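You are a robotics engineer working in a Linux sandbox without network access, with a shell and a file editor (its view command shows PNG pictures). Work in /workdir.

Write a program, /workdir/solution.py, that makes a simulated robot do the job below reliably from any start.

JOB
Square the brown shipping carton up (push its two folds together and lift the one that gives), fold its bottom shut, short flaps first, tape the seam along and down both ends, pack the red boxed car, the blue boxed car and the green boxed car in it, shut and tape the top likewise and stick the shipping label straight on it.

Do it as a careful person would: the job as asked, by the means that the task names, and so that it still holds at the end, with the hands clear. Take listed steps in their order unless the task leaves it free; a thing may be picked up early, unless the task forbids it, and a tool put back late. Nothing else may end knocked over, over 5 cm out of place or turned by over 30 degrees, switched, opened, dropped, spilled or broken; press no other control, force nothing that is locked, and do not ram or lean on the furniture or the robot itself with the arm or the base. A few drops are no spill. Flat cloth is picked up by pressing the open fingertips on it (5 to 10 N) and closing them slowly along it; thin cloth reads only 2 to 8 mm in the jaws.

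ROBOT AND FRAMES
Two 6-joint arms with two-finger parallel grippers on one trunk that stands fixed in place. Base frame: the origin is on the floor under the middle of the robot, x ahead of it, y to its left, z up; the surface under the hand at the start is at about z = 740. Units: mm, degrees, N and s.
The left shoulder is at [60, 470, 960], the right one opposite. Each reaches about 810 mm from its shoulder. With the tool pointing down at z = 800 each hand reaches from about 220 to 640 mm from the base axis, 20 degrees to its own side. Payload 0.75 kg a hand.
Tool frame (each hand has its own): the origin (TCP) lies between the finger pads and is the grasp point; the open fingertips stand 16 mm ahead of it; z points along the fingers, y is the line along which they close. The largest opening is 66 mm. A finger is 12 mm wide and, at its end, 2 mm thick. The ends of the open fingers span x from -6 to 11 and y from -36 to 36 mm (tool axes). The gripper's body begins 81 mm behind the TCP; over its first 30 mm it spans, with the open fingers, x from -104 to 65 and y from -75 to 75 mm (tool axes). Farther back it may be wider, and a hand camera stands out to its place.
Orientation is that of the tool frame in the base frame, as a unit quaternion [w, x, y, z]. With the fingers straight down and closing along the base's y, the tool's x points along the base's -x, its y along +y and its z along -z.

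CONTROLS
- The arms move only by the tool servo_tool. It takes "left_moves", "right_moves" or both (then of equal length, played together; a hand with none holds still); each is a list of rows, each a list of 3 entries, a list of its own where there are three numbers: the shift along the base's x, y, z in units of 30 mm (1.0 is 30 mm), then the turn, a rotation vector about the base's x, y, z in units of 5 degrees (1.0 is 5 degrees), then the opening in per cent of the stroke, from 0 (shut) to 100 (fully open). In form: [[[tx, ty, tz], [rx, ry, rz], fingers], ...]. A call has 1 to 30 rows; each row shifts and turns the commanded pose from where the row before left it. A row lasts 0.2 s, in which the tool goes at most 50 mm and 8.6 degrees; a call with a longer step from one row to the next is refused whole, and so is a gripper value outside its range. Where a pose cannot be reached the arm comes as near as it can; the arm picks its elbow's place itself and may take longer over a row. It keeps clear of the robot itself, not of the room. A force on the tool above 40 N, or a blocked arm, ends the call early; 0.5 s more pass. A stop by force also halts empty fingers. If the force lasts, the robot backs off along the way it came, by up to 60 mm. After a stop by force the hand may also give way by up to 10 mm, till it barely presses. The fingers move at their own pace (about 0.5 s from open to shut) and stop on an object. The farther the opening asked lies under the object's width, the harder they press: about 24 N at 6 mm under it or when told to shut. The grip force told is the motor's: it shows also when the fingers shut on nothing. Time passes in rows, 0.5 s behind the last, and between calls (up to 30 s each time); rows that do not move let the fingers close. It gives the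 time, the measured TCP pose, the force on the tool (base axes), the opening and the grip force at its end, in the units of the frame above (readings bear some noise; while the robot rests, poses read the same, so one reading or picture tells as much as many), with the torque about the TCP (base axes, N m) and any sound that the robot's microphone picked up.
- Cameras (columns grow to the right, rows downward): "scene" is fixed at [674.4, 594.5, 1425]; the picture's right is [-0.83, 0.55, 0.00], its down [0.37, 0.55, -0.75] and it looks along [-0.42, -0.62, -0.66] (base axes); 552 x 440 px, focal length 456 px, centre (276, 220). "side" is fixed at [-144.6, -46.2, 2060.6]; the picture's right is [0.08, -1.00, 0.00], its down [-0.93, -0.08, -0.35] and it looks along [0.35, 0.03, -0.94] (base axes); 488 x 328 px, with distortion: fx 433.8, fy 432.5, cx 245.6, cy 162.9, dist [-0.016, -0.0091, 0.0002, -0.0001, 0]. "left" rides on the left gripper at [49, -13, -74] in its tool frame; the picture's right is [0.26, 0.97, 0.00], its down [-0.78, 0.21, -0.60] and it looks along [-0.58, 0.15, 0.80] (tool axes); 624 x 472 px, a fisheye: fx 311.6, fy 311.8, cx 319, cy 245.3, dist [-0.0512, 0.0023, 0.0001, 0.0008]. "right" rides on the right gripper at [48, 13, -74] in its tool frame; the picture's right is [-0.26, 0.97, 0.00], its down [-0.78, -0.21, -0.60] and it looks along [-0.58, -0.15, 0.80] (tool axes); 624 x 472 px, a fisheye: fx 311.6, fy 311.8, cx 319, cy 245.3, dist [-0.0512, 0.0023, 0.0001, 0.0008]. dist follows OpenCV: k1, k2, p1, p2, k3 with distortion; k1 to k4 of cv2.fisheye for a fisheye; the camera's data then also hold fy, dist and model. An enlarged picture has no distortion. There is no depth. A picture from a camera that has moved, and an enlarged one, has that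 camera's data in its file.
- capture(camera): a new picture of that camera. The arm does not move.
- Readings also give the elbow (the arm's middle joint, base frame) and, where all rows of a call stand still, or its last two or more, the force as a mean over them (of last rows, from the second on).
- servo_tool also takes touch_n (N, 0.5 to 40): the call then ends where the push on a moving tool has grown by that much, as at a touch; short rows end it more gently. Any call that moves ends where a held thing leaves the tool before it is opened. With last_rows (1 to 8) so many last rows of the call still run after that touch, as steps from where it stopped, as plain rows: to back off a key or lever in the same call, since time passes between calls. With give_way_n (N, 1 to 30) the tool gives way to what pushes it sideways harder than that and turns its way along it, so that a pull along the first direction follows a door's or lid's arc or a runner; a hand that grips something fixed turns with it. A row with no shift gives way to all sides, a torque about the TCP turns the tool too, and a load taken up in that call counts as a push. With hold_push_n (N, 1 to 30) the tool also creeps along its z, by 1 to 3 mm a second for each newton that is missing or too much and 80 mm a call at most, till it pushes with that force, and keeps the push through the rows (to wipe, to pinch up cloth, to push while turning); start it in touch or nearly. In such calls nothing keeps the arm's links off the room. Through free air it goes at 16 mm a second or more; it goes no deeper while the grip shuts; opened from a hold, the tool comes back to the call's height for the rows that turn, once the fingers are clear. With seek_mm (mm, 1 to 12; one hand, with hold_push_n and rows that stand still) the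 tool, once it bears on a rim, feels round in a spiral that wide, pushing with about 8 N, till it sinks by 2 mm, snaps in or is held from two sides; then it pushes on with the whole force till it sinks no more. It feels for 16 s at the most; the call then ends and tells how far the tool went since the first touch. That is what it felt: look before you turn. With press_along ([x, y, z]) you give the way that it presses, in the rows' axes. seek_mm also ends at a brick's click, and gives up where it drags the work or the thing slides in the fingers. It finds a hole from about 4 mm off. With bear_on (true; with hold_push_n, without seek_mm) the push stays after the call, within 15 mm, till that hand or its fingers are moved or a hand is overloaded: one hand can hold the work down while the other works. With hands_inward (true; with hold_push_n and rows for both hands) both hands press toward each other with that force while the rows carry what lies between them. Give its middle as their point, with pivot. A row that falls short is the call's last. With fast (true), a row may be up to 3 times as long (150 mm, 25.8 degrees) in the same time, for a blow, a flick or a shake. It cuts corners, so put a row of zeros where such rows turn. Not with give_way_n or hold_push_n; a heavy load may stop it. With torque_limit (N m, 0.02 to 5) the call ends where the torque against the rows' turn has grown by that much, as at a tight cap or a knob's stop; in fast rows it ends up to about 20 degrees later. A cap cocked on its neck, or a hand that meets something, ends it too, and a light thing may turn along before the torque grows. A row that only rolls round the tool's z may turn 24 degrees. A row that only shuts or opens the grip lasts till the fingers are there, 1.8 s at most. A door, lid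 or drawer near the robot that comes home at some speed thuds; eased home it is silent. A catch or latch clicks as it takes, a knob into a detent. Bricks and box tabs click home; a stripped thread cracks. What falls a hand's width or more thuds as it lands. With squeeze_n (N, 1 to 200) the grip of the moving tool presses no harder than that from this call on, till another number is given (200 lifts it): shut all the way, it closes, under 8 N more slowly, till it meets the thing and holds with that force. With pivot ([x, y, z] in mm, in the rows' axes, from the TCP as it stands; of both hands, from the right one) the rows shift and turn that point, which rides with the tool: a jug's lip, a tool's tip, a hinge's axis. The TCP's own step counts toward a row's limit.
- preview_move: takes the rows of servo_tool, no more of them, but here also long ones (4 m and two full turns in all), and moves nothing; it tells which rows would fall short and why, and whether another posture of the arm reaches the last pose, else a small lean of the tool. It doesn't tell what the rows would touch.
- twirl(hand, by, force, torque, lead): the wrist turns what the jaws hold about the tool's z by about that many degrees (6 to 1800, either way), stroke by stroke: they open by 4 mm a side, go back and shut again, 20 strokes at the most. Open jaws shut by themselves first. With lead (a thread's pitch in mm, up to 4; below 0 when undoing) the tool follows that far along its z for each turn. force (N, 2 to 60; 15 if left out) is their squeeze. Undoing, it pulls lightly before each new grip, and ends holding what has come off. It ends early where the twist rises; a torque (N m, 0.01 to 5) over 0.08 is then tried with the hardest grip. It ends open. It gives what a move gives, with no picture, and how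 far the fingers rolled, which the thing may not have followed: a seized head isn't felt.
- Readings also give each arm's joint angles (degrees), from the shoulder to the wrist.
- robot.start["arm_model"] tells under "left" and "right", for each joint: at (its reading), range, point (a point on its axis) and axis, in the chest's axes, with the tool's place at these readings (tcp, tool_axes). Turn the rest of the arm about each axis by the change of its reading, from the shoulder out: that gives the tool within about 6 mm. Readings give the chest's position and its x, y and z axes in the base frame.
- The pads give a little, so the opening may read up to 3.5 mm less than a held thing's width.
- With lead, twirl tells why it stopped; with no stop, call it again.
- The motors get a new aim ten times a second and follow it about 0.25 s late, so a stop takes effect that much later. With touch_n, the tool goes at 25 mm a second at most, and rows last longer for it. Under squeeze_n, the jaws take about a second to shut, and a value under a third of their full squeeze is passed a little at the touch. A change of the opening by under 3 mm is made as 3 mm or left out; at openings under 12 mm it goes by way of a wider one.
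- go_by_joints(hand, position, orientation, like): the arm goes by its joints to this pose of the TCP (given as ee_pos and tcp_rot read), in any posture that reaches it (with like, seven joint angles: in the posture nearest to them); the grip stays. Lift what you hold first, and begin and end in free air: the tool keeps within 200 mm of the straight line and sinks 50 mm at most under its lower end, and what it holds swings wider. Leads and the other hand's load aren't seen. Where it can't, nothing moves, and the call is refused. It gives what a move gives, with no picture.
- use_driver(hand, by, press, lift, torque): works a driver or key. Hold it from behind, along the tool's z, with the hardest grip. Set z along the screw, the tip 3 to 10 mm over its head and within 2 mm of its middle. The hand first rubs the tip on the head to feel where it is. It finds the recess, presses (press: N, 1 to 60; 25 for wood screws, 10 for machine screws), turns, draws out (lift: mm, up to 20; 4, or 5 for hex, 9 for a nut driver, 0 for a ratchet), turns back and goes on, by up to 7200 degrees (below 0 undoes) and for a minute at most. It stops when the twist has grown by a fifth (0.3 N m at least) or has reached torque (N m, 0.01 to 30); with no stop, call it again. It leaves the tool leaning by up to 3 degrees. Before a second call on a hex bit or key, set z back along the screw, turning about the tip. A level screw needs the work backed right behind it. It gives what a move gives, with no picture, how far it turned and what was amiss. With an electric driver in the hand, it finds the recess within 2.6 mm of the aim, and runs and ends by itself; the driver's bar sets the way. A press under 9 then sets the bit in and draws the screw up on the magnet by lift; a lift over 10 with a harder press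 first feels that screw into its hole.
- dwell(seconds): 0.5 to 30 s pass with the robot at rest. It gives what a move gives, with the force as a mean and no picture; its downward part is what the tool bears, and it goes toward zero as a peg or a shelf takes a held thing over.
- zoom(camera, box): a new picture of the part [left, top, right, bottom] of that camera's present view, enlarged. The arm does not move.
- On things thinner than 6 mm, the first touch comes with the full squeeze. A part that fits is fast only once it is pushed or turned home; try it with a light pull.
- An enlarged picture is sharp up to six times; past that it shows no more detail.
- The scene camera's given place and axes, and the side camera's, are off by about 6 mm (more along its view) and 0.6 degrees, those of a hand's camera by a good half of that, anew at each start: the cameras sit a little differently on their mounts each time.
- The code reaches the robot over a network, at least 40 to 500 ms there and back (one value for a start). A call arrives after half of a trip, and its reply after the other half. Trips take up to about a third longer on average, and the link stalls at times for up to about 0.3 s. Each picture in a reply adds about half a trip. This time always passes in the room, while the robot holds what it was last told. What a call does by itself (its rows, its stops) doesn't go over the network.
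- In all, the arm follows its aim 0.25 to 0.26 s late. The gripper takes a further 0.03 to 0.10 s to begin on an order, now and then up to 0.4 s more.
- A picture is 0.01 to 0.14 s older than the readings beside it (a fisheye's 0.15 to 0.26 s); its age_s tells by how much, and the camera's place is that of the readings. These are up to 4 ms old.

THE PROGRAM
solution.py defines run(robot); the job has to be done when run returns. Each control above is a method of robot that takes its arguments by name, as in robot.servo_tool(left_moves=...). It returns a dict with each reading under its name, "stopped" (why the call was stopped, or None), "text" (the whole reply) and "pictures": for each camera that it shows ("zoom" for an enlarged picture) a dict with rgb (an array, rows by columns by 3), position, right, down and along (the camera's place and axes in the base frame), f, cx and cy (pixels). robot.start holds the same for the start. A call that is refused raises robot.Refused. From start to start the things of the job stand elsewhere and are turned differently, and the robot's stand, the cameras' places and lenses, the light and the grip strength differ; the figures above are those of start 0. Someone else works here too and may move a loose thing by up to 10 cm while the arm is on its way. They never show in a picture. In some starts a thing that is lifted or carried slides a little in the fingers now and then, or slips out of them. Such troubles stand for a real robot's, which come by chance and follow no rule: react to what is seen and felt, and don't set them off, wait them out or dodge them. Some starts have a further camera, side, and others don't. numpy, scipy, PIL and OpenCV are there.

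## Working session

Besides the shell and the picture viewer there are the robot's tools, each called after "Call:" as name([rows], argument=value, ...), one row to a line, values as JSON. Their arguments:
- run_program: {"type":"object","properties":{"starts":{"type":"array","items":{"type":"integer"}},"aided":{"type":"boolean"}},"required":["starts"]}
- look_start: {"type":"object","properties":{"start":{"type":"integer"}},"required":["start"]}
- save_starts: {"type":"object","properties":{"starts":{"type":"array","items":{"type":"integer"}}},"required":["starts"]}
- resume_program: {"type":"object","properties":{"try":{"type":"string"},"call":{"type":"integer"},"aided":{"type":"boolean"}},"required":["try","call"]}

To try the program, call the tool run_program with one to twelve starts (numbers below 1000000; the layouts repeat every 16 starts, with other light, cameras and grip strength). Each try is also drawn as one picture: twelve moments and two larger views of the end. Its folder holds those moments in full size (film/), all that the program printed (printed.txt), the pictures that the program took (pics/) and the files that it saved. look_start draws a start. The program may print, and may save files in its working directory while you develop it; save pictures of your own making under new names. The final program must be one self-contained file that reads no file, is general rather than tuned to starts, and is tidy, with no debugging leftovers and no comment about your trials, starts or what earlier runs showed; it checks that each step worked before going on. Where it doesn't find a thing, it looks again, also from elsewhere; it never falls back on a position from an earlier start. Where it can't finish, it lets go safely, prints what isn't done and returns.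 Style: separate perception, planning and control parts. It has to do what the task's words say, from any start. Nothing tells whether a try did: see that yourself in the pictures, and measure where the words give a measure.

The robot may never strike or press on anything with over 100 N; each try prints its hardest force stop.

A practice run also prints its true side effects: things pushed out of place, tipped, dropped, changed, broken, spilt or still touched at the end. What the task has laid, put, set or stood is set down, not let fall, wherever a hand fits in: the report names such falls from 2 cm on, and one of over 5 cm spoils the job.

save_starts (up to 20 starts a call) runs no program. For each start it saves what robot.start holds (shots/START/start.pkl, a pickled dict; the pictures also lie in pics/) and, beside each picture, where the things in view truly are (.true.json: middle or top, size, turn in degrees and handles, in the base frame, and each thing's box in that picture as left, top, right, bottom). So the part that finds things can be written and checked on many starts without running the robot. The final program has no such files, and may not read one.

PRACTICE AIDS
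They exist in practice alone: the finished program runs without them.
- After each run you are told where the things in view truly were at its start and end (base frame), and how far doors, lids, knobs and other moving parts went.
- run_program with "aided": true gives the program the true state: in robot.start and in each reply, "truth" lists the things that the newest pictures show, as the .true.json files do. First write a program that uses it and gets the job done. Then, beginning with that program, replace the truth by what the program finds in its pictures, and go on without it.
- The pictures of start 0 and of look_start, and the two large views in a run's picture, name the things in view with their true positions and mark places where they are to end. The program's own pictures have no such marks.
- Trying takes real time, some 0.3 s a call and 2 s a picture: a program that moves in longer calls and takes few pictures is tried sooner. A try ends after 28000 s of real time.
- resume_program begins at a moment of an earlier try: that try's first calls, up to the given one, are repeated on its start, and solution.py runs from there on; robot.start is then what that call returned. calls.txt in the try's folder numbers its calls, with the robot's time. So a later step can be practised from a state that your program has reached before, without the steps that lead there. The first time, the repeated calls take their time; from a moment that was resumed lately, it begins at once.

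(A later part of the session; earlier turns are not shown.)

```bash
cd /workdir && cat src/k_ctrl.py src/p_job.py
```

```text
# ---------------------------------------------------------------- control

ROW_SECONDS = 0.2
STROKE = 66.0


class Trouble(Exception):
    """A step did not come off."""


class Arm:
    """One arm: where it truly is (pose), where it is meant to be (aim) and what it was told (sent).

    Its joints sag under gravity and stick within a dead band, so orders lead the aim by both."""

    SAG = vec(0.13, 0.143, 0.167, 0.58, 0.58, 0.58)
    GIVE = vec(0.68, 0.2, 0.19, 1.15, 0.45, 1.5)
    STICK = vec(0.14, 0.28, 0.26, 0.15, 0.15, 0.15)
    STICK_UNDER_LOAD = vec(0, 0.06, 0.03, 0.1, 0.1, 0.1)

    def __init__(self, side):
        self.side = side
        self.errors = ArmErrors(side)
        self.sent = None
        self.load = None
        self.nose = FINGERTIP
        self.burden = np.zeros((0, 4))
        self.grip = STROKE

    def read(self, reply):
        key = self.side + "_"
        self.reading = Pose(reply[key + "ee_pos"], from_quat(reply[key + "tcp_rot"]))
        self.joints = np.array(reply[key + "joint angles"], float)[[0, 1, 3, 4, 5, 6]]
        self.force = np.array(reply.get(key + "mean force", reply[key + "ft_force"]), float)
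        self.opening = float(reply[key + "opening"])
        if self.sent is None:
            self.give_in()

    @property
    def pose(self):
        return self.errors.tool(self.joints) @ arm_chain(self.side, self.joints)[2].inv() @ self.reading

    def hand(self, opening=None):
        """Balls that make up the hand and what it holds."""
        return np.concatenate([hand_balls(self.side, self.grip if opening is None else opening), self.burden])

    def balls(self):
        return arm_balls(self.side, self.posture, self.errors, self.hand())

    def give_in(self):
        """Take the present place as the aim, as the robot does after a stop."""
        self.sent, self.aim, self.posture = self.reading, self.pose, self.joints
        self.lean, self.trim, self.push = np.zeros(6), np.zeros(6), np.zeros(3)

    def recalibrate(self, errors):
        self.errors, self.aim = errors, errors.tool(self.posture)

    def order(self, aim, push):
        """Take on a new aim and a force to push with there; returns the pose to ask for."""
        joints = self.errors.joints(aim, self.posture)
        if joints is None:
            raise Trouble(f"the {self.side} arm cannot reach {aim.p.round()}")
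        own, lever = own_weight(self.side, joints), levers(self.side, joints, self.nose)
        borne = -lever @ push
        if self.load:
            borne += levers(self.side, joints, self.load[1])[:, 2] * -9.81 * self.load[0]
        bracing = self.GIVE * (lever @ (push - self.push))
        self.lean = np.clip(self.lean + (joints - self.posture + bracing) / 0.1, -1, 1)
        self.trim = self.trim * np.exp(-np.abs(joints - self.posture).max() / 25)
        self.aim, self.posture, self.push = aim, joints, push
        stick = self.STICK + self.STICK_UNDER_LOAD * np.abs(own + borne)
        return arm_chain(self.side, joints + self.lean * stick - self.SAG * own - self.GIVE * borne + self.trim)[2]

    def compliance(self):
        """How far (mm) the nose gives for each newton, as a matrix."""
        lever = levers(self.side, self.posture, self.nose)
        return lever.T @ (np.radians(self.GIVE)[:, None] * lever) * 1000

    def felt(self):
        """The force with which the nose pushes, from how the joints are deflected."""
        miss = self.posture - self.errors.joints(self.pose, self.posture)
        doubt = self.STICK + self.STICK_UNDER_LOAD * np.abs(own_weight(self.side, self.posture))
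        bends = levers(self.side, self.posture, self.nose) * (self.GIVE / doubt)[:, None]
        return self.push + np.linalg.solve(bends.T @ bends + np.eye(3) / 400, bends.T @ (miss / doubt))

    def row(self, aim, push):
        """The row of servo_tool that heads for an aim."""
        order = self.order(aim, push)
        shift, spun = order.p - self.sent.p, to_rotvec(order.R @ self.sent.R.T)
        shift *= min(1.0, 49.0 / max(np.linalg.norm(shift), 1e-9))
        spun *= min(1.0, 8.5 / max(np.linalg.norm(spun), 1e-9))
        self.sent = moved_camera(self.sent, np.append(shift, spun))
        return [np.round(shift / 30, 6).tolist(), np.round(spun / 5, 6).tolist(), self.grip / STROKE * 100]

    def correct(self):
        """Lead each joint further toward its aim by what it now falls short."""
        miss = np.clip(self.posture - self.errors.joints(self.pose, self.posture), -2, 2)
        astray = np.abs(miss) > 0.08
        self.trim = self.trim + np.where(astray & (self.lean * np.sign(miss) > 0.5), miss, 0)
        self.lean = np.where(astray, np.sign(miss), self.lean)


class Rig:
    """The robot's controls, in terms of true poses."""

    def __init__(self, robot):
        self.robot = robot
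        self.arms = {side: Arm(side) for side in SIDES}
        self.left, self.right = self.arms["left"], self.arms["right"]
        self.fixed = {name: View(picture) for name, picture in robot.start["pictures"].items()
                      if name not in SIDES}
        self.corrections = {name: Pose() for name in self.fixed}
        self.things = {}
        self.note(robot.start)

    def note(self, reply):
        self.reply = reply
        for arm in self.arms.values():
            arm.read(reply)
        return reply

    def steps(self, paths, speed, spin):
        """One aim per row for each hand, through its waypoints, the hands keeping step."""
        aims = {side: [self.arms[side].aim] for side in paths}
        for leg in range(max(len(path) for path in paths.values())):
            ends = {side: path[min(leg, len(path) - 1)] for side, path in paths.items()}
            gaps = [aims[side][-1].gap(end) for side, end in ends.items()]
            count = max(1, int(np.ceil(max(max(mm / speed, deg / spin) for mm, deg in gaps) / ROW_SECONDS)))
            for side, end in ends.items():
                start = aims[side][-1]
                aims[side] += [start.toward(end, (k + 1) / count) for k in range(count)]
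        return {side: poses[1:] for side, poses in aims.items()}

    def move(self, paths=None, grips=None, pushes=None, speed=180.0, spin=35.0, rest=0, **options):
        """Straight moves through waypoints, openings in mm, pushes in N; returns why they were stopped, or None."""
        paths = {side: [path] if isinstance(path, Pose) else list(path) for side, path in (paths or {}).items()}
        for side, grip in (grips or {}).items():
            self.arms[side].grip = float(np.clip(grip, 0, STROKE))
            paths.setdefault(side, [self.arms[side].aim])
        for side in pushes or {}:
            paths.setdefault(side, [self.arms[side].aim] * 3)
        return self.play(self.steps(paths, speed, spin), rest, pushes, **options)

    def play(self, aims, rest=0, pushes=None, **options):
        """Send one row for each aim; each hand's push changes evenly on the way."""
        plans = {}
        for side, poses in aims.items():
            now = self.arms[side].push
            plan = list(zip(poses, np.linspace(now, (pushes or {}).get(side, now), len(poses) + 1)[1:]))
            plans[side] = plan + plan[-1:] * rest
        for first in range(0, len(next(iter(plans.values()))), 30):
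            rows = {side + "_moves": [self.arms[side].row(aim, push) for aim, push in plan[first:first + 30]]
                    for side, plan in plans.items()}
            stopped = self.note(self.robot.servo_tool(**rows, **options))["stopped"]
            if stopped:
                for side in aims:
                    self.arms[side].give_in()
                return stopped
        return None

    def settle(self, *sides, within=1.5, tries=3):
        """Trim out what is left between aim and place."""
        for _ in range(tries):
            astray = [arm for arm in map(self.arms.get, sides) if max(arm.aim.gap(arm.pose)) > within]
            if not astray:
                return
            for arm in astray:
                arm.correct()
            self.play({arm.side: [arm.aim] for arm in astray}, rest=1)

    def room(self, side, without=(), opening=None, alone=False):
        """What an arm has to keep clear of, leaving out the things whose names begin as given."""
        arm, other = self.arms[side], self.arms[SIDES[side == "left"]]
        boxes = {name: box for name, box in {**FIXTURES, **self.things}.items() if not name.startswith(tuple(without))}
        return Room(side, arm.errors, arm.hand(opening), boxes, None if alone else other.balls())

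    def best_posture(self, side, poses, without=(), opening=None):
        """The posture at the first of these poses from which an arm follows them best, and the room it then has."""
        room, best = self.room(side, without, opening, alone=True), (None, -np.inf)
        poses = [a.toward(b, share) for a, b in zip(poses, poses[1:] + poses[-1:])
                 for share in np.arange(0, 1, 1 / np.ceil(max(np.divide(a.gap(b), (40, 15))) + 1e-6))]
        for first in self.arms[side].errors.solutions(poses[0]):
            postures = room.follow(poses, first)
            if postures:
                score = min(min(room.gaps(q).min(), 2 * joint_margin(q), 2 * (q[2] - 20), 2 * abs(q[4]) - 10, 30)
                            for q in postures) - np.abs(first - self.arms[side].posture).sum() / 100
                best = max(best, (first, score), key=lambda pair: pair[1])
        return best

    def go(self, side, goal, grip=None, without=(), rest=0, pace=1.0):
        """Take an arm round all known things to a posture, or to a pose by its nearest posture."""
        arm = self.arms[side]
        room = self.room(side, without, None if grip is None else max(grip, arm.grip))
        goals = [goal]
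        if isinstance(goal, Pose):
            goals = sorted((q for q in arm.errors.solutions(goal) if joint_margin(q) > 2 and abs(q[4]) > WRIST_BENT),
                           key=lambda q: np.abs(q - arm.posture).sum())
        route = next(filter(None, (room.route(arm.posture, q) for q in goals)), None)
        if route is None:
            raise Trouble(f"the {side} arm finds no way")
        arm.grip = arm.grip if grip is None else grip
        stopped = self.travel(side, route, rest, pace)
        if stopped:
            raise Trouble(f"the {side} arm was stopped on its way: {stopped}")

    def travel(self, side, route, rest=0, pace=1.0):
        """Move by the joints through postures; where the wrist is nearly straight, rows won't do."""
        arm, postures = self.arms[side], []
        arm.trim = np.zeros(6)
        route = [arm.posture] + list(np.reshape(route, (-1, 6)))
        for a, b in zip(route, route[1:]):
            probes = [arm.errors.tool(q) for q in np.linspace(a, b, 9)]
            mm, deg = 8 * np.max([p.gap(q) for p, q in zip(probes, probes[1:])], axis=0)
            count = int(max(mm / 215, deg / 38, np.abs(b - a).max() / 46) / pace / ROW_SECONDS) + 1
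            postures += list(np.linspace(a, b, count + 1)[1:])
        while postures:
            bent = [q[4] * np.sign(arm.posture[4]) > WRIST_BENT for q in postures]
            count = bent.index(False) if False in bent else len(bent)
            rows, postures = [arm.errors.tool(q) for q in postures[:count]], postures[count:]
            stopped = rows and self.play({side: rows}, 0 if postures else rest, {side: np.zeros(3)})
            if postures and not stopped:
                count = next((k for k, q in enumerate(postures) if abs(q[4]) > WRIST_BENT), len(postures) - 1)
                stopped = self.swing(side, postures[count])
                postures = postures[min(count + 1, len(postures) - 1):] if abs(arm.posture[4]) > WRIST_BENT else []
            if stopped:
                return stopped
        return None

    def swing(self, side, joints):
        """Go to a posture by the joints."""
        arm, pose = self.arms[side], arm_chain(side, joints)[2]
        stopped = self.note(self.robot.go_by_joints(
            hand=side, position=pose.p.tolist(), orientation=to_quat(pose.R),
            like=np.insert(joints, 2, 0.0).tolist()))["stopped"]
        arm.give_in()
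        if not stopped:
            arm.sent, arm.aim, arm.posture = pose, arm.errors.tool(joints), joints
        return stopped

    def place(self, camera, view):
        """Give a view its true camera pose."""
        if camera in self.arms:
            arm = self.arms[camera]
            view.mount = arm.reading.inv() @ view.pose
            lens = hand_camera(camera)
            view.pose = arm.pose @ lens @ arm.errors.mount @ lens.inv() @ view.mount
        else:
            view.pose = self.corrections[camera] @ view.pose
        return view

    def look(self, camera):
        return self.place(camera, View(self.robot.capture(camera=camera)["pictures"][camera]))

    def look_closer(self, camera, point, radius):
        """An enlarged picture from a fixed camera of a ball about a point; None if it is out of view."""
        whole = self.fixed[camera]
        half = whole.f[0] * radius / np.linalg.norm(point - whole.pose.p)
        centre = whole.pixels(point)
        box = np.append(np.maximum(centre - half, 0), np.minimum(centre + half, whole.size))
        if min(box[2:] - box[:2]) < 20:
            return None
        return self.place(camera, View(self.robot.zoom(camera=camera, box=box.round().tolist())["pictures"]["zoom"]))


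# ---------------------------------------------------------------- the job

def survey(rig):
    """Find the flat carton and use it to calibrate both arms and the fixed cameras."""
    views = [View(picture) for picture in rig.robot.start["pictures"].values()]
    for side in SIDES:
        rig.swing(side, rest_joints(side))
    carton, _ = spot_flat_carton(views + [rig.look(name) for name in rig.fixed])
    errors, shots = {side: ArmErrors(side) for side in SIDES}, []
    for side in SIDES:
        arm, known = rig.arms[side], 0
        for joints in survey_postures(side, carton, 9):
            rig.travel(side, joints, rest=2)
            view = rig.look(side)
            sighting = sight_flat_carton(view, carton, 45 if known < 3 else 25)
            log(side, joints, arm.joints - joints, sighting is not None)
            if sighting:
                exact = nearest_joints(side, arm.reading, arm.joints)
                shots.append((side, exact, view.mount, sighting))
                known += 1
                if known <= 3:
                    carton, errors, _ = calibrate_arms(shots, carton, errors)
                    arm.recalibrate(errors[side])
        rig.travel(side, rest_joints(side))
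    carton, errors, misfits = calibrate_arms(shots, carton, errors)
    log(misfits, carton.p, yaw_of(carton.x), [e.values for e in errors.values()])
    for side in SIDES:
        rig.arms[side].recalibrate(errors[side])
    for name in rig.fixed:
        view = rig.look_closer(name, carton.at(SHORT / 2, 0, 0), 260)
        sighting = view and sight_flat_carton(view, carton, 45)
        if sighting:
            rig.corrections[name] = calibrate_fixed_camera(view, carton, sighting)
            log(name, (rig.corrections[name] @ view.pose).gap(view.pose))
    return carton
```

```bash
cd /workdir && cat src/dev.py exp/sq.py exp/fo.py; cat t3.py lay.py
```

```text
# ---------------------------------------------------------------- dev helpers
import pickle, time, sys
from PIL import Image
np.set_printoptions(precision=1, suppress=True, linewidth=200)
_log=None
def log(*a):
    global _log
    if _log is None: _log=open('log.txt','w')
    print(*a,file=_log,flush=True)
def save_view(v, name, **extra):
    Image.fromarray(v.rgb).save(name + '.png')
    d=dict(p=v.pose.p,R=v.pose.R,f=v.f,c=v.c,fisheye=v.fisheye,dist=v.dist); d.update(extra)
    pickle.dump(d, open(name + '.pkl', 'wb'))
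def load_view(name):
    name=name[:-4] if name.endswith(('.png','.pkl')) else name
    d=pickle.load(open(name+'.pkl','rb'))
    v=View.__new__(View); v.rgb=np.array(Image.open(name+'.png').convert('RGB'))
    v.pose=Pose(d['p'],d['R']); v.f=d['f']; v.c=d['c']; v.fisheye=d['fisheye']; v.dist=d['dist']; v.size=vec(v.rgb.shape[1],v.rgb.shape[0]); v.extra=d
    return v
def short(n): return n.replace('brown shipping ','').replace('carton ','')
class Spy:
    """counts calls, keeps truth"""
    def __init__(s,robot): s._r=robot; s.start=robot.start; s.Refused=robot.Refused; s.n=0; s.truth={}; s.fresh={}; s.take(robot.start)
    def take(s,r):
        if 'truth' in r: s.fresh={short(t['name']):t for t in r['truth']}; s.truth.update(s.fresh)
    def __getattr__(s,k):
        f=getattr(s._r,k)
        def g(**kw):
            r=f(**kw); s.n+=1; s.take(r); return r
        return g
def snap(rig, cam, name, at=None, radius=200):
    v=rig.look(cam) if at is None else rig.look_closer(cam,np.asarray(at,float),radius)
    save_view(v,name,arms={s:(a.pose.p,a.pose.R,a.joints,a.opening,a.force) for s,a in rig.arms.items()},truth=dict(rig.robot.truth),cam=cam)
    return v
def _enc(v):
    if isinstance(v,Pose): return ('POSE',v.p,v.R)
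    if isinstance(v,Box): return ('BOX',v.frame.p,v.frame.R,v.half*2)
    if isinstance(v,ArmErrors): return ('ERR',v.side,v.values)
    if isinstance(v,dict): return {k:_enc(x) for k,x in v.items()}
    if isinstance(v,list): return [_enc(x) for x in v]
    if type(v).__name__ in globals() and hasattr(v,'__dict__') and not isinstance(v,(View,type)): return ('OBJ',type(v).__name__,_enc(v.__dict__))
    return v
def _dec(v):
    if isinstance(v,tuple) and v and isinstance(v[0],str):
        if v[0]=='POSE': return Pose(*v[1:])
        if v[0]=='BOX': return Box(Pose(*v[1:3]),v[3])
        if v[0]=='ERR': return ArmErrors(*v[1:])
        if v[0]=='OBJ': o=object.__new__(globals()[v[1]]); o.__dict__.update(_dec(v[2])); return o
    if isinstance(v,dict): return {k:_dec(x) for k,x in v.items()}
    if isinstance(v,list): return [_dec(x) for x in v]
    return v
class DevRig(Rig):
    """stores its state before each move so that any call can be resumed"""
    def keep(s):
        n=s.robot.n
        if n==getattr(s,'kept',None): return
        s.kept=n
        with open('states.pkl','ab') as f:
            pickle.dump((n,dict(arms={k:_enc(a.__dict__) for k,a in s.arms.items()},corr=_enc(s.corrections),things=_enc(s.things),truth=s.robot.truth,kw=_enc(s.kw),
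              fixed={k:_enc({a:b for a,b in v.__dict__.items() if a in('pose','f','c','fisheye','dist','size')}) for k,v in s.fixed.items()})),f)
    def move(s,*a,**k): s.keep(); return Rig.move(s,*a,**k)
    def go(s,*a,**k): s.keep(); return Rig.go(s,*a,**k)
    def play(s,*a,**k): s.keep(); return Rig.play(s,*a,**k)
def mark(rig,name,**kw):
    rig.kw.update(kw); rig.note(rig.robot.dwell(seconds=0.5)); rig.keep(); log('MARK',name,'call',rig.robot.n,'clock',rig.reply['clock'])
def mkrig(robot,ck=None,call=None):
    robot=Spy(robot)
    if ck is None: rig=DevRig(robot); rig.kw={}; return rig
    robot.start=dict(robot.start); robot.start.setdefault('pictures',{}); rig=DevRig(robot); rig.fixed={}
    if call is None:
        d=pickle.load(open('/workdir/runs/'+ck+'.pkl','rb')); robot.n=d['n']; P=lambda v: Pose(*v) if isinstance(v,tuple) else v
        for s,a in d['arms'].items(): rig.arms[s].__dict__.update({k:(ArmErrors(s,v) if k=='errors' else P(v)) for k,v in a.items()})
        for k,v in d['fixed'].items(): w=View.__new__(View); w.__dict__={a:P(b) for a,b in v.items()}; rig.fixed[k]=w
        rig.corrections={k:Pose(*v) for k,v in d['corr'].items()}; rig.things={k:Box(Pose(*v[:2]),v[2]) for k,v in d.get('things',{}).items()}; rig.kw=d['kw']
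    else:
        with open('/workdir/runs/'+ck+'/states.pkl','rb') as f:
            while True:
                n,d=pickle.load(f)
                if n>=call: break
        robot.n=call
        for s,a in d['arms'].items(): rig.arms[s].__dict__.update(_dec(a))
        for k,v in d['fixed'].items(): w=View.__new__(View); w.__dict__=_dec(v); rig.fixed[k]=w
        rig.corrections=_dec(d['corr']); rig.things=_dec(d['things']); rig.kw=_dec(d['kw'])
    robot.truth={**d['truth'],**robot.truth}; rig.note(robot.start)
    return rig
def st(rig,tag='',stop=None,sides=SIDES):
    s=f'{tag} #{rig.robot.n} '
    for k in sides:
        a=rig.arms[k]; s+=f'|{k[0]} p{a.pose.p} e{a.pose.p-a.aim.p}{to_rotvec(a.pose.R@a.aim.R.T)} F{a.force.round().astype(int)} o{a.opening}'
    snd=[l for l in rig.reply['text'].split('\n') if not l.startswith(('left_','right_','clock','chest','left joints allow','right joints allow','stopped'))]
    log(' '.join(s.split()), stop or '', snd or '')
def angles(rig,cam='side',kinds=('carton',)):
    rig.robot.capture(camera=cam); T=dict(rig.robot.fresh)
    if 'carton' not in T or not any(k in T for k in ('left wall','right wall')): rig.robot.capture(camera='scene'); T.update(rig.robot.fresh)
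    if 'left wall' not in T and 'right wall' in T: T['left wall']=T['right wall']
    s=' '.join(''.join(w[0] for w in k.split())+'=%g'%t['now'] for k,t in sorted(T.items()) if 'now' in t and abs(t['now'])>0.9 and k not in ('back wall','right wall'))
    for k in kinds:
        if k in T: t=T[k]; s+=f" {k}{[int(x) for x in t.get('centre',t.get('top'))]} y{t['yaw']:.0f} t{t.get('tilt','')}"
    log('    ',s)
def tip_pose(point,R,tip=(3,0,17)): return Pose(np.asarray(point,float)-R@vec(*tip),R)
def tthings(rig):
    for k,t in rig.robot.truth.items():
        if 'size' in t and 'centre' in t and k not in('carton','shipping label'): rig.things[k]=Box(Pose(t['centre'],rot_z(t['yaw'])),t['size'])
def tight(rig,side,pose,without=(),opening=None):
    room=rig.room(side,without,opening); out=[]
    for q in rig.arms[side].errors.solutions(pose):
        g=room.gaps(q); n=room.names+['arm']; out.append(f"{q.round().astype(int)} m{joint_margin(q):.0f} "+' '.join(f'{n[k]}:{g[k]:.0f}' for k in np.argsort(g)[:3]))
    log('tight',side,' | '.join(out))
def film(rig,at,radius=260,cams=('scene',)):
    rig.nf=getattr(rig,'nf',0)+1
    for c in cams: snap(rig,c,f'f{rig.nf:02d}{c}',at if c in rig.fixed else None,radius)

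def zoomh(rig,cam,name,box):
    v=rig.place(cam,View(rig.robot.zoom(camera=cam,box=[float(b) for b in box])['pictures']['zoom']))
    save_view(v,name,arms={s:(a.pose.p,a.pose.R,a.joints,a.opening,a.force) for s,a in rig.arms.items()},truth=dict(rig.robot.truth),cam=cam); return v
def tcarton(rig):
    t=rig.robot.truth['carton']; return Pose(t['centre'][:2]+[740],rot_z(t['yaw']))
def tg(rig,cam='side'):
    rig.robot.capture(camera=cam); t=rig.robot.fresh.get('red tape gun')
    if not t: rig.robot.capture(camera='right'); t=rig.robot.fresh.get('red tape gun')
    if t:
        c,h=rig.right.pose.local(t['centre']),rig.right.pose.local(t['handles'][0]); d=c-h
        log('    gun c',c,'h',h,'droop %.1f side %.1f'%(np.degrees(np.arctan2(d[2],d[0])),np.degrees(np.arcsin(d[1]/np.linalg.norm(d)))),[k for k in rig.robot.fresh if 'tape' in k and 'gun' not in k])
ROLLER=vec(138,-36,29)
def gun_balls(H):
    b=[Box.between(Pose(),(-157,-11,14),(-27,11,44)).balls(),Box.between(Pose(),(-5,-15,0),(75,65,58)).balls(30),np.array([(34+40*np.cos(a),25+40*np.sin(a),z,15) for a in np.linspace(0,6.28,12) for z in (14,44)]),np.array([(x,y,z,r) for x,y,r in((138,-36,12.5),(126,-15,10),(103,-5,14)) for z in (10,29,48)])]
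    return placed(H,np.concatenate(b))
def gun_at(point,s,phi):
    x=-(np.cos(np.radians(phi))*s+np.sin(np.radians(phi))*EZ); R=axes_zx(np.cross(EZ,s),x); return Pose(point-R@ROLLER,R)
def true_hold(rig,cam='side'):
    rig.robot.capture(camera=cam); t=rig.robot.truth['red tape gun']
    c,h=rig.right.pose.local(t['centre']),rig.right.pose.local(t['handles'][0]); d=c-h
    R=axes_zx(np.cross(d,-EY),d); R=R@rot_z(-10.25); H=Pose((c+h)/2-R@vec(-47,8.5,29),R); a=rig.right
    a.burden=gun_balls(H); a.load=(0.25,H.at(10,10,25)); a.nose=H.at(ROLLER); return H
def wrench_torques(k,q,F,M):
    e,w,t=arm_chain(k,q); s=SIDE[k]; base=rot_z(s*q[0]); fore=base@rot_y(q[1]+q[2])
    axes=np.array([s*EZ,base[:,1],base[:,1],s*fore[:,2],fore@rot_z(s*q[3])[:,1],s*t.z]); piv=np.array([shoulder(k)]*2+[e,w,w,w])
    return ((np.cross(t.p-piv,F)/1000+M)*axes).sum(1)
JD=[]
def jdata(rig,sides=SIDES,tag=0):
    for k in sides:
        a=rig.arms[k]; qc=nearest_joints(k,a.sent,a.joints); q=nearest_joints(k,a.reading,a.joints)
        JD.append((k,q,qc,wrench_torques(k,q,np.array(rig.reply[k+'_ft_force']),np.array(rig.reply[k+'_moment'])),a.lean.copy(),tag))
    pickle.dump(JD,open('jd.pkl','wb'))
def diag(th): return np.sqrt(200**2+145**2+2*200*145*np.cos(np.radians(th)))
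def undiag(d): return np.degrees(np.arccos(np.clip((d*d-200**2-145**2)/(2*200*145),-1,1)))
tp=vec(9,0,17)
def hands(l,r,lam,fold,lam2=None):
    x=unit(r-l); return {'left':tip_pose(l,axes_zx(turn(fold,-lam)@np.cross(fold,x),x),tp),'right':tip_pose(r,axes_zx(turn(fold,lam if lam2 is None else lam2)@np.cross(fold,x),-x),tp)}
def tips(rig): return [a.pose.at(tp) for a in (rig.left,rig.right)]
def rep(rig,C,tag,s):
    l,r=tips(rig); d=np.linalg.norm(r-l); x=unit(r-l)
    log(tag,f'#{rig.robot.n} d={d:.1f} ({undiag(d):.0f}) eL{C.R.T@(l-rig.left.aim.at(tp))} eR{C.R.T@(r-rig.right.aim.at(tp))} felt {x@rig.left.felt():.1f} {-x@rig.right.felt():.1f} gaps',[int(rig.room(k).gaps(rig.arms[k].posture).min()) for k in SIDES],s or ''); angles(rig)
def tbox(rig):
    """true frame of the standing carton: origin at the centre, x toward the right wall, z up"""
    rig.robot.capture(camera='side'); T=dict(rig.robot.fresh); rig.robot.capture(camera='scene'); T={**T,**rig.robot.fresh}
    t=T['carton']; x=heading(t['yaw']); c=vec(*t['centre']); th=next((T[k]['now'] for k in('left wall','right wall') if k in T),None)
    if th is None: th=180-T['back wall']['now'] if 'back wall' in T else 90
    n=np.cross(EZ,x); up=c[2]>0 and rig.kw.get('upright',False); sg=-1 if up else 1
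    return Pose(c+sg*n*(1.9+72.5*np.sin(np.radians(th)))+x*72.5*np.cos(np.radians(th)),rot_z(t['yaw']))
def short_tip(B,e,al,r):
    a=np.radians(al); return B.at(e*(101.9-r*np.sin(a)+1.9*np.cos(a)),0,49.5+r*np.cos(a)+1.9*np.sin(a))
def long_tip(B,e,al,r,x=0):
    a=np.radians(al); return B.at(x,e*(74.4-r*np.sin(a)+1.9*np.cos(a)),53.3+r*np.cos(a)+1.9*np.sin(a))
def see_rim(rig):
    B=tbox(rig); x=B.x if B.x@heading(-65)>0 else -B.x
    rim=Pose(vec(B.p[0],B.p[1],RIM_ON_BOTTOM if rig.kw.get('upright') else RIM_ON_FLAPS),rot_z(yaw_of(x))); log('rim',rim.p,round(yaw_of(x),1)); rig.things['carton']=standing_box(rim); return rim
def sounds(rig): return [l for l in rig.reply['text'].split('\n') if l and not l.startswith(('left_','right_','clock','chest','left joints allow','right joints allow','stopped'))] or ''
def rp(rig,rim,tag,s=None,ang=True):
    log(tag,'#%d'%rig.robot.n,'e',[(rim.R.T@(a.pose.at(a.nose)-a.aim.at(a.nose))).round().astype(int).tolist() for a in rig.arms.values()],'F',[(rim.R.T@a.felt()).round().astype(int).tolist() for a in rig.arms.values()],'ft',[int(np.linalg.norm(a.force)) for a in rig.arms.values()],'gap',int(rig.room('left',('carton',)).gaps(rig.left.posture)[-1]),s or '',sounds(rig)); ang and angles(rig)
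def strokes(rig,flaps,steps,camera_out=(),**k):
    """steps: angle, radius, lean, force"""
    for al,r,lam,f in steps:
        s=rig.move({h:fl.hand(al,r,lam,h in camera_out) for h,fl in flaps.items()},pushes={h:f*fl.inward(al) for h,fl in flaps.items()},**k)
        if s: return s
def true_gun(rig):
    for c in ('side','right','scene'):
        rig.robot.capture(camera=c); t=rig.robot.fresh.get('red tape gun')
        if t: break
    t=rig.robot.truth['red tape gun']; c,h=vec(*t['centre']),vec(*t['handles'][0]); R=rot_z(t['yaw']); return Pose((c+h)/2-R@vec(-47,8.5,29),R)
def take_gun(rig):
    G=true_gun(rig); log('G',G.p,yaw_of(G.x)); P=tip_pose(G.at(-34,0,13),axes_zx(turn(G.y,-35)@-EZ,G.x)); a=rig.right; a.nose=FINGERTIP
    rig.go('right',P.advanced(-70),grip=45,without=('red tape',),rest=2); rig.settle('right')
    rig.move({'right':P},speed=60,rest=1); rig.settle('right'); rig.move(grips={'right':0},rest=3); a.load=(0.25,(a.pose.inv()@G).at(10,10,25))
    rig.move({'right':P.shifted(0,0,110)},speed=60,rest=2); rig.things.pop('red tape gun',None); rig.kw['G']=G
    if 'dry' in sys.argv[0]:
        H=Pose(*pickle.load(open('/workdir/H.pkl','rb'))); a.burden=gun_balls(H); a.nose=H.at(ROLLER); return H
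    return true_hold(rig)
def gun_pose(rim,H,u,z,phi,v=0): return gun_at(rim.at(u,v,z),-rim.x,phi)@H.inv()
def tape_truth(rig):
    for c in ('side','scene'):
        rig.robot.capture(camera=c)
        for k,t in rig.robot.fresh.items():
            if 'tape' in k and 'gun' not in k: log('   TAPE',t)
def peek(rig,side,eye,at,name,h=110,without=()):
    best=None; a=rig.arms[side]; room=rig.room(side,without)
    for roll in range(0,360,15):
        p=camera_at(side,eye,at,turn(at-eye,roll)@np.cross(at-eye,vec(.3,.2,1)))
        for q in a.errors.solutions(p):
            if joint_margin(q)>5 and abs(q[4])>15 and q[2]>24 and room.gaps(q).min()>15:
                c=np.abs(q-a.posture).sum()
                if best is None or c<best[0]: best=(c,q)
    if best is None: log('plan: no view',name); return
    rig.go(side,best[1],rest=2,without=without)
    if 'dry' in sys.argv[0]: return
    c=rig.fixed['scene'].c*0+vec(319,245); zoomh(rig,side,name,(c[0]-h,c[1]-h,c[0]+h,c[1]+h))
def spy(rig,side,at,normal,name,radius=60,without=()):
    best=None; a=rig.arms[side]; room=rig.room(side,without); rng=np.random.default_rng(0)
    for k in range(2500):
        d=unit(rng.normal(size=3)); c=d@unit(normal)
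        if c<.15: continue
        dist=rng.uniform(120,330); eye=at+d*dist; p=camera_at(side,eye,at,rng.normal(size=3)); p=p.turned(p.y,-15,about=eye); sc=c**.7/dist**.7
        if best and sc<best[0]: continue
        for q in a.errors.solutions(p):
            if joint_margin(q)>5 and abs(q[4])>15 and q[2]>24 and room.gaps(q).min()>18 and q[4]*a.posture[4]>0: best=(sc,q,dist,c)
    if best is None: log('plan: no view',name); return
    log('plan',name,best[2:]); rig.go(side,best[1],rest=2,without=without)
    if 'dry' in sys.argv[0]: return
    v=rig.look(side); c=v.pixels(at); h=311*radius/best[2]; zoomh(rig,side,name,(c[0]-h,c[1]-h,c[0]+h,c[1]+h))
def why(rig,side,poses,without=('carton',),opening=50):
    room=rig.room(side,without,opening,alone=True); n=room.names+['arm']; e=rig.arms[side].errors
    for q in e.solutions(poses[0]) or [None]:
        if q is None: log('plan',side,'out of reach'); return
        Q=[]
        for p in poses:
            q=e.joints(p,q)
            if q is None: break
            Q.append(q)
        Q=np.array(Q); g=np.min([room.gaps(q) for q in Q],0)
        log('plan',side,len(Q),'/',len(poses),' '.join(f'{a:.0f}..{b:.0f}' for a,b in zip(Q.min(0),Q.max(0))),' '.join(f'{n[k]}:{g[k]:.0f}' for k in np.argsort(g)[:2]))
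exec(open('tl.py').read())
src=open('lay.py').read(); exec(src[src.index('def truth'):src.index('\n',src.index('return',src.index('def truth')))])
def boxes(T): return {k:Box(Pose(t['centre'],rot_z(t['yaw'])),t['size']) for k,t in T.items() if 'size' in t and 'centre' in t and 'carton' not in k.replace('carton leaflet','') and 'shipping label' not in k}
for s in range(16):
    T=truth(s); B=boxes(T); out=f'{s:2d} '
    for k in [k for k in B if 'boxed car' in k]:
        C=B[k].frame; best=[]
        for side in SIDES:
          for flip in (0,180):
            for tilt in (28,):
                c=Pose(C.p,C.R@rot_z(flip)); P=reaching(c.at(-38,0,4.5),axes_zx(turn(c.y,tilt)@-EZ,c.x))
                room=Room(side,ArmErrors(side),hand_balls(side,66),{**FIXTURES,**{n:b for n,b in B.items() if n!=k}})
                for q in ArmErrors(side).solutions(P):
                    Q=room.follow([P,P.shifted(0,0,50),P.shifted(0,0,100)],q)
                    if Q: best.append((round(min(min(room.gaps(x)[1:].min(),2*joint_margin(x),2*(x[2]-20),50) for x in Q)),side[0],flip))
        out+=f"{k[0]}({C.p[0]:.0f},{C.p[1]:.0f},{yaw_of(C.x):.0f}) {sorted(best)[::-1][:1]} "
    f=T['shipping label']; print(out,'F',[int(v) for v in f.get('centre',f.get('top'))[:2]],int(f['yaw']))
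from tl import *
def truth(s):
    T={}
    for f in glob.glob(f'shots/{s}/pics/*.true.json'):
        L=json.load(open(f)); L=L if isinstance(L,list) else L['things']
        for t in L: T[short(t['name'])]=t
    return T
if __name__=='__main__':
    ims=[]
    for s in range(16):
        T=truth(s); st_=pickle.load(open(f'shots/{s}/start.pkl','rb')); v=View(st_['pictures']['side'])
        sc=.4; F=Pose((0,0,740),rot_z(-90)); im=np.ascontiguousarray(rectify(v,F,(-560,560),(100,900),sc))
        px=lambda p:(np.stack([(-p[...,1]+560)*sc,(900-p[...,0])*sc],-1)).astype(np.int32)
        for k,t in T.items():
            if 'size' in t and 'centre' in t and any(w in k for w in('car','gun','feeder','leaflet')) and k!='carton':
                P=Pose(t['centre'],rot_z(t['yaw'])); a,b=t['size'][:2]
                cv2.polylines(im,[px(P.at(np.array([(-a,-b,0),(a,-b,0),(a,b,0),(-a,b,0)])/2))],True,(255,0,255),1)
        t=T.get('carton') or T['inside'];P=Pose(t['centre'],rot_z(t['yaw'])) if 'centre' in t else Pose(t['top'],rot_z(t['yaw']))@Pose((0,47,0))
        cv2.polylines(im,[px(P.at(np.array([(-100,-126,0),(245,-126,0),(245,126,0),(-100,126,0)])))],True,(255,255,0),1)
        for x in (200,400,600): cv2.line(im,tuple(px(vec(x,560)).tolist()),tuple(px(vec(x,-560)).tolist()),(0,200,255),1)
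        for y in (-200,0,200): cv2.line(im,tuple(px(vec(100,y)).tolist()),tuple(px(vec(900,y)).tolist()),(0,200,255),1)
        cv2.putText(im,str(s),(3,15),0,.6,(255,255,0),2); ims.append(im)
    grid(ims,4)
```

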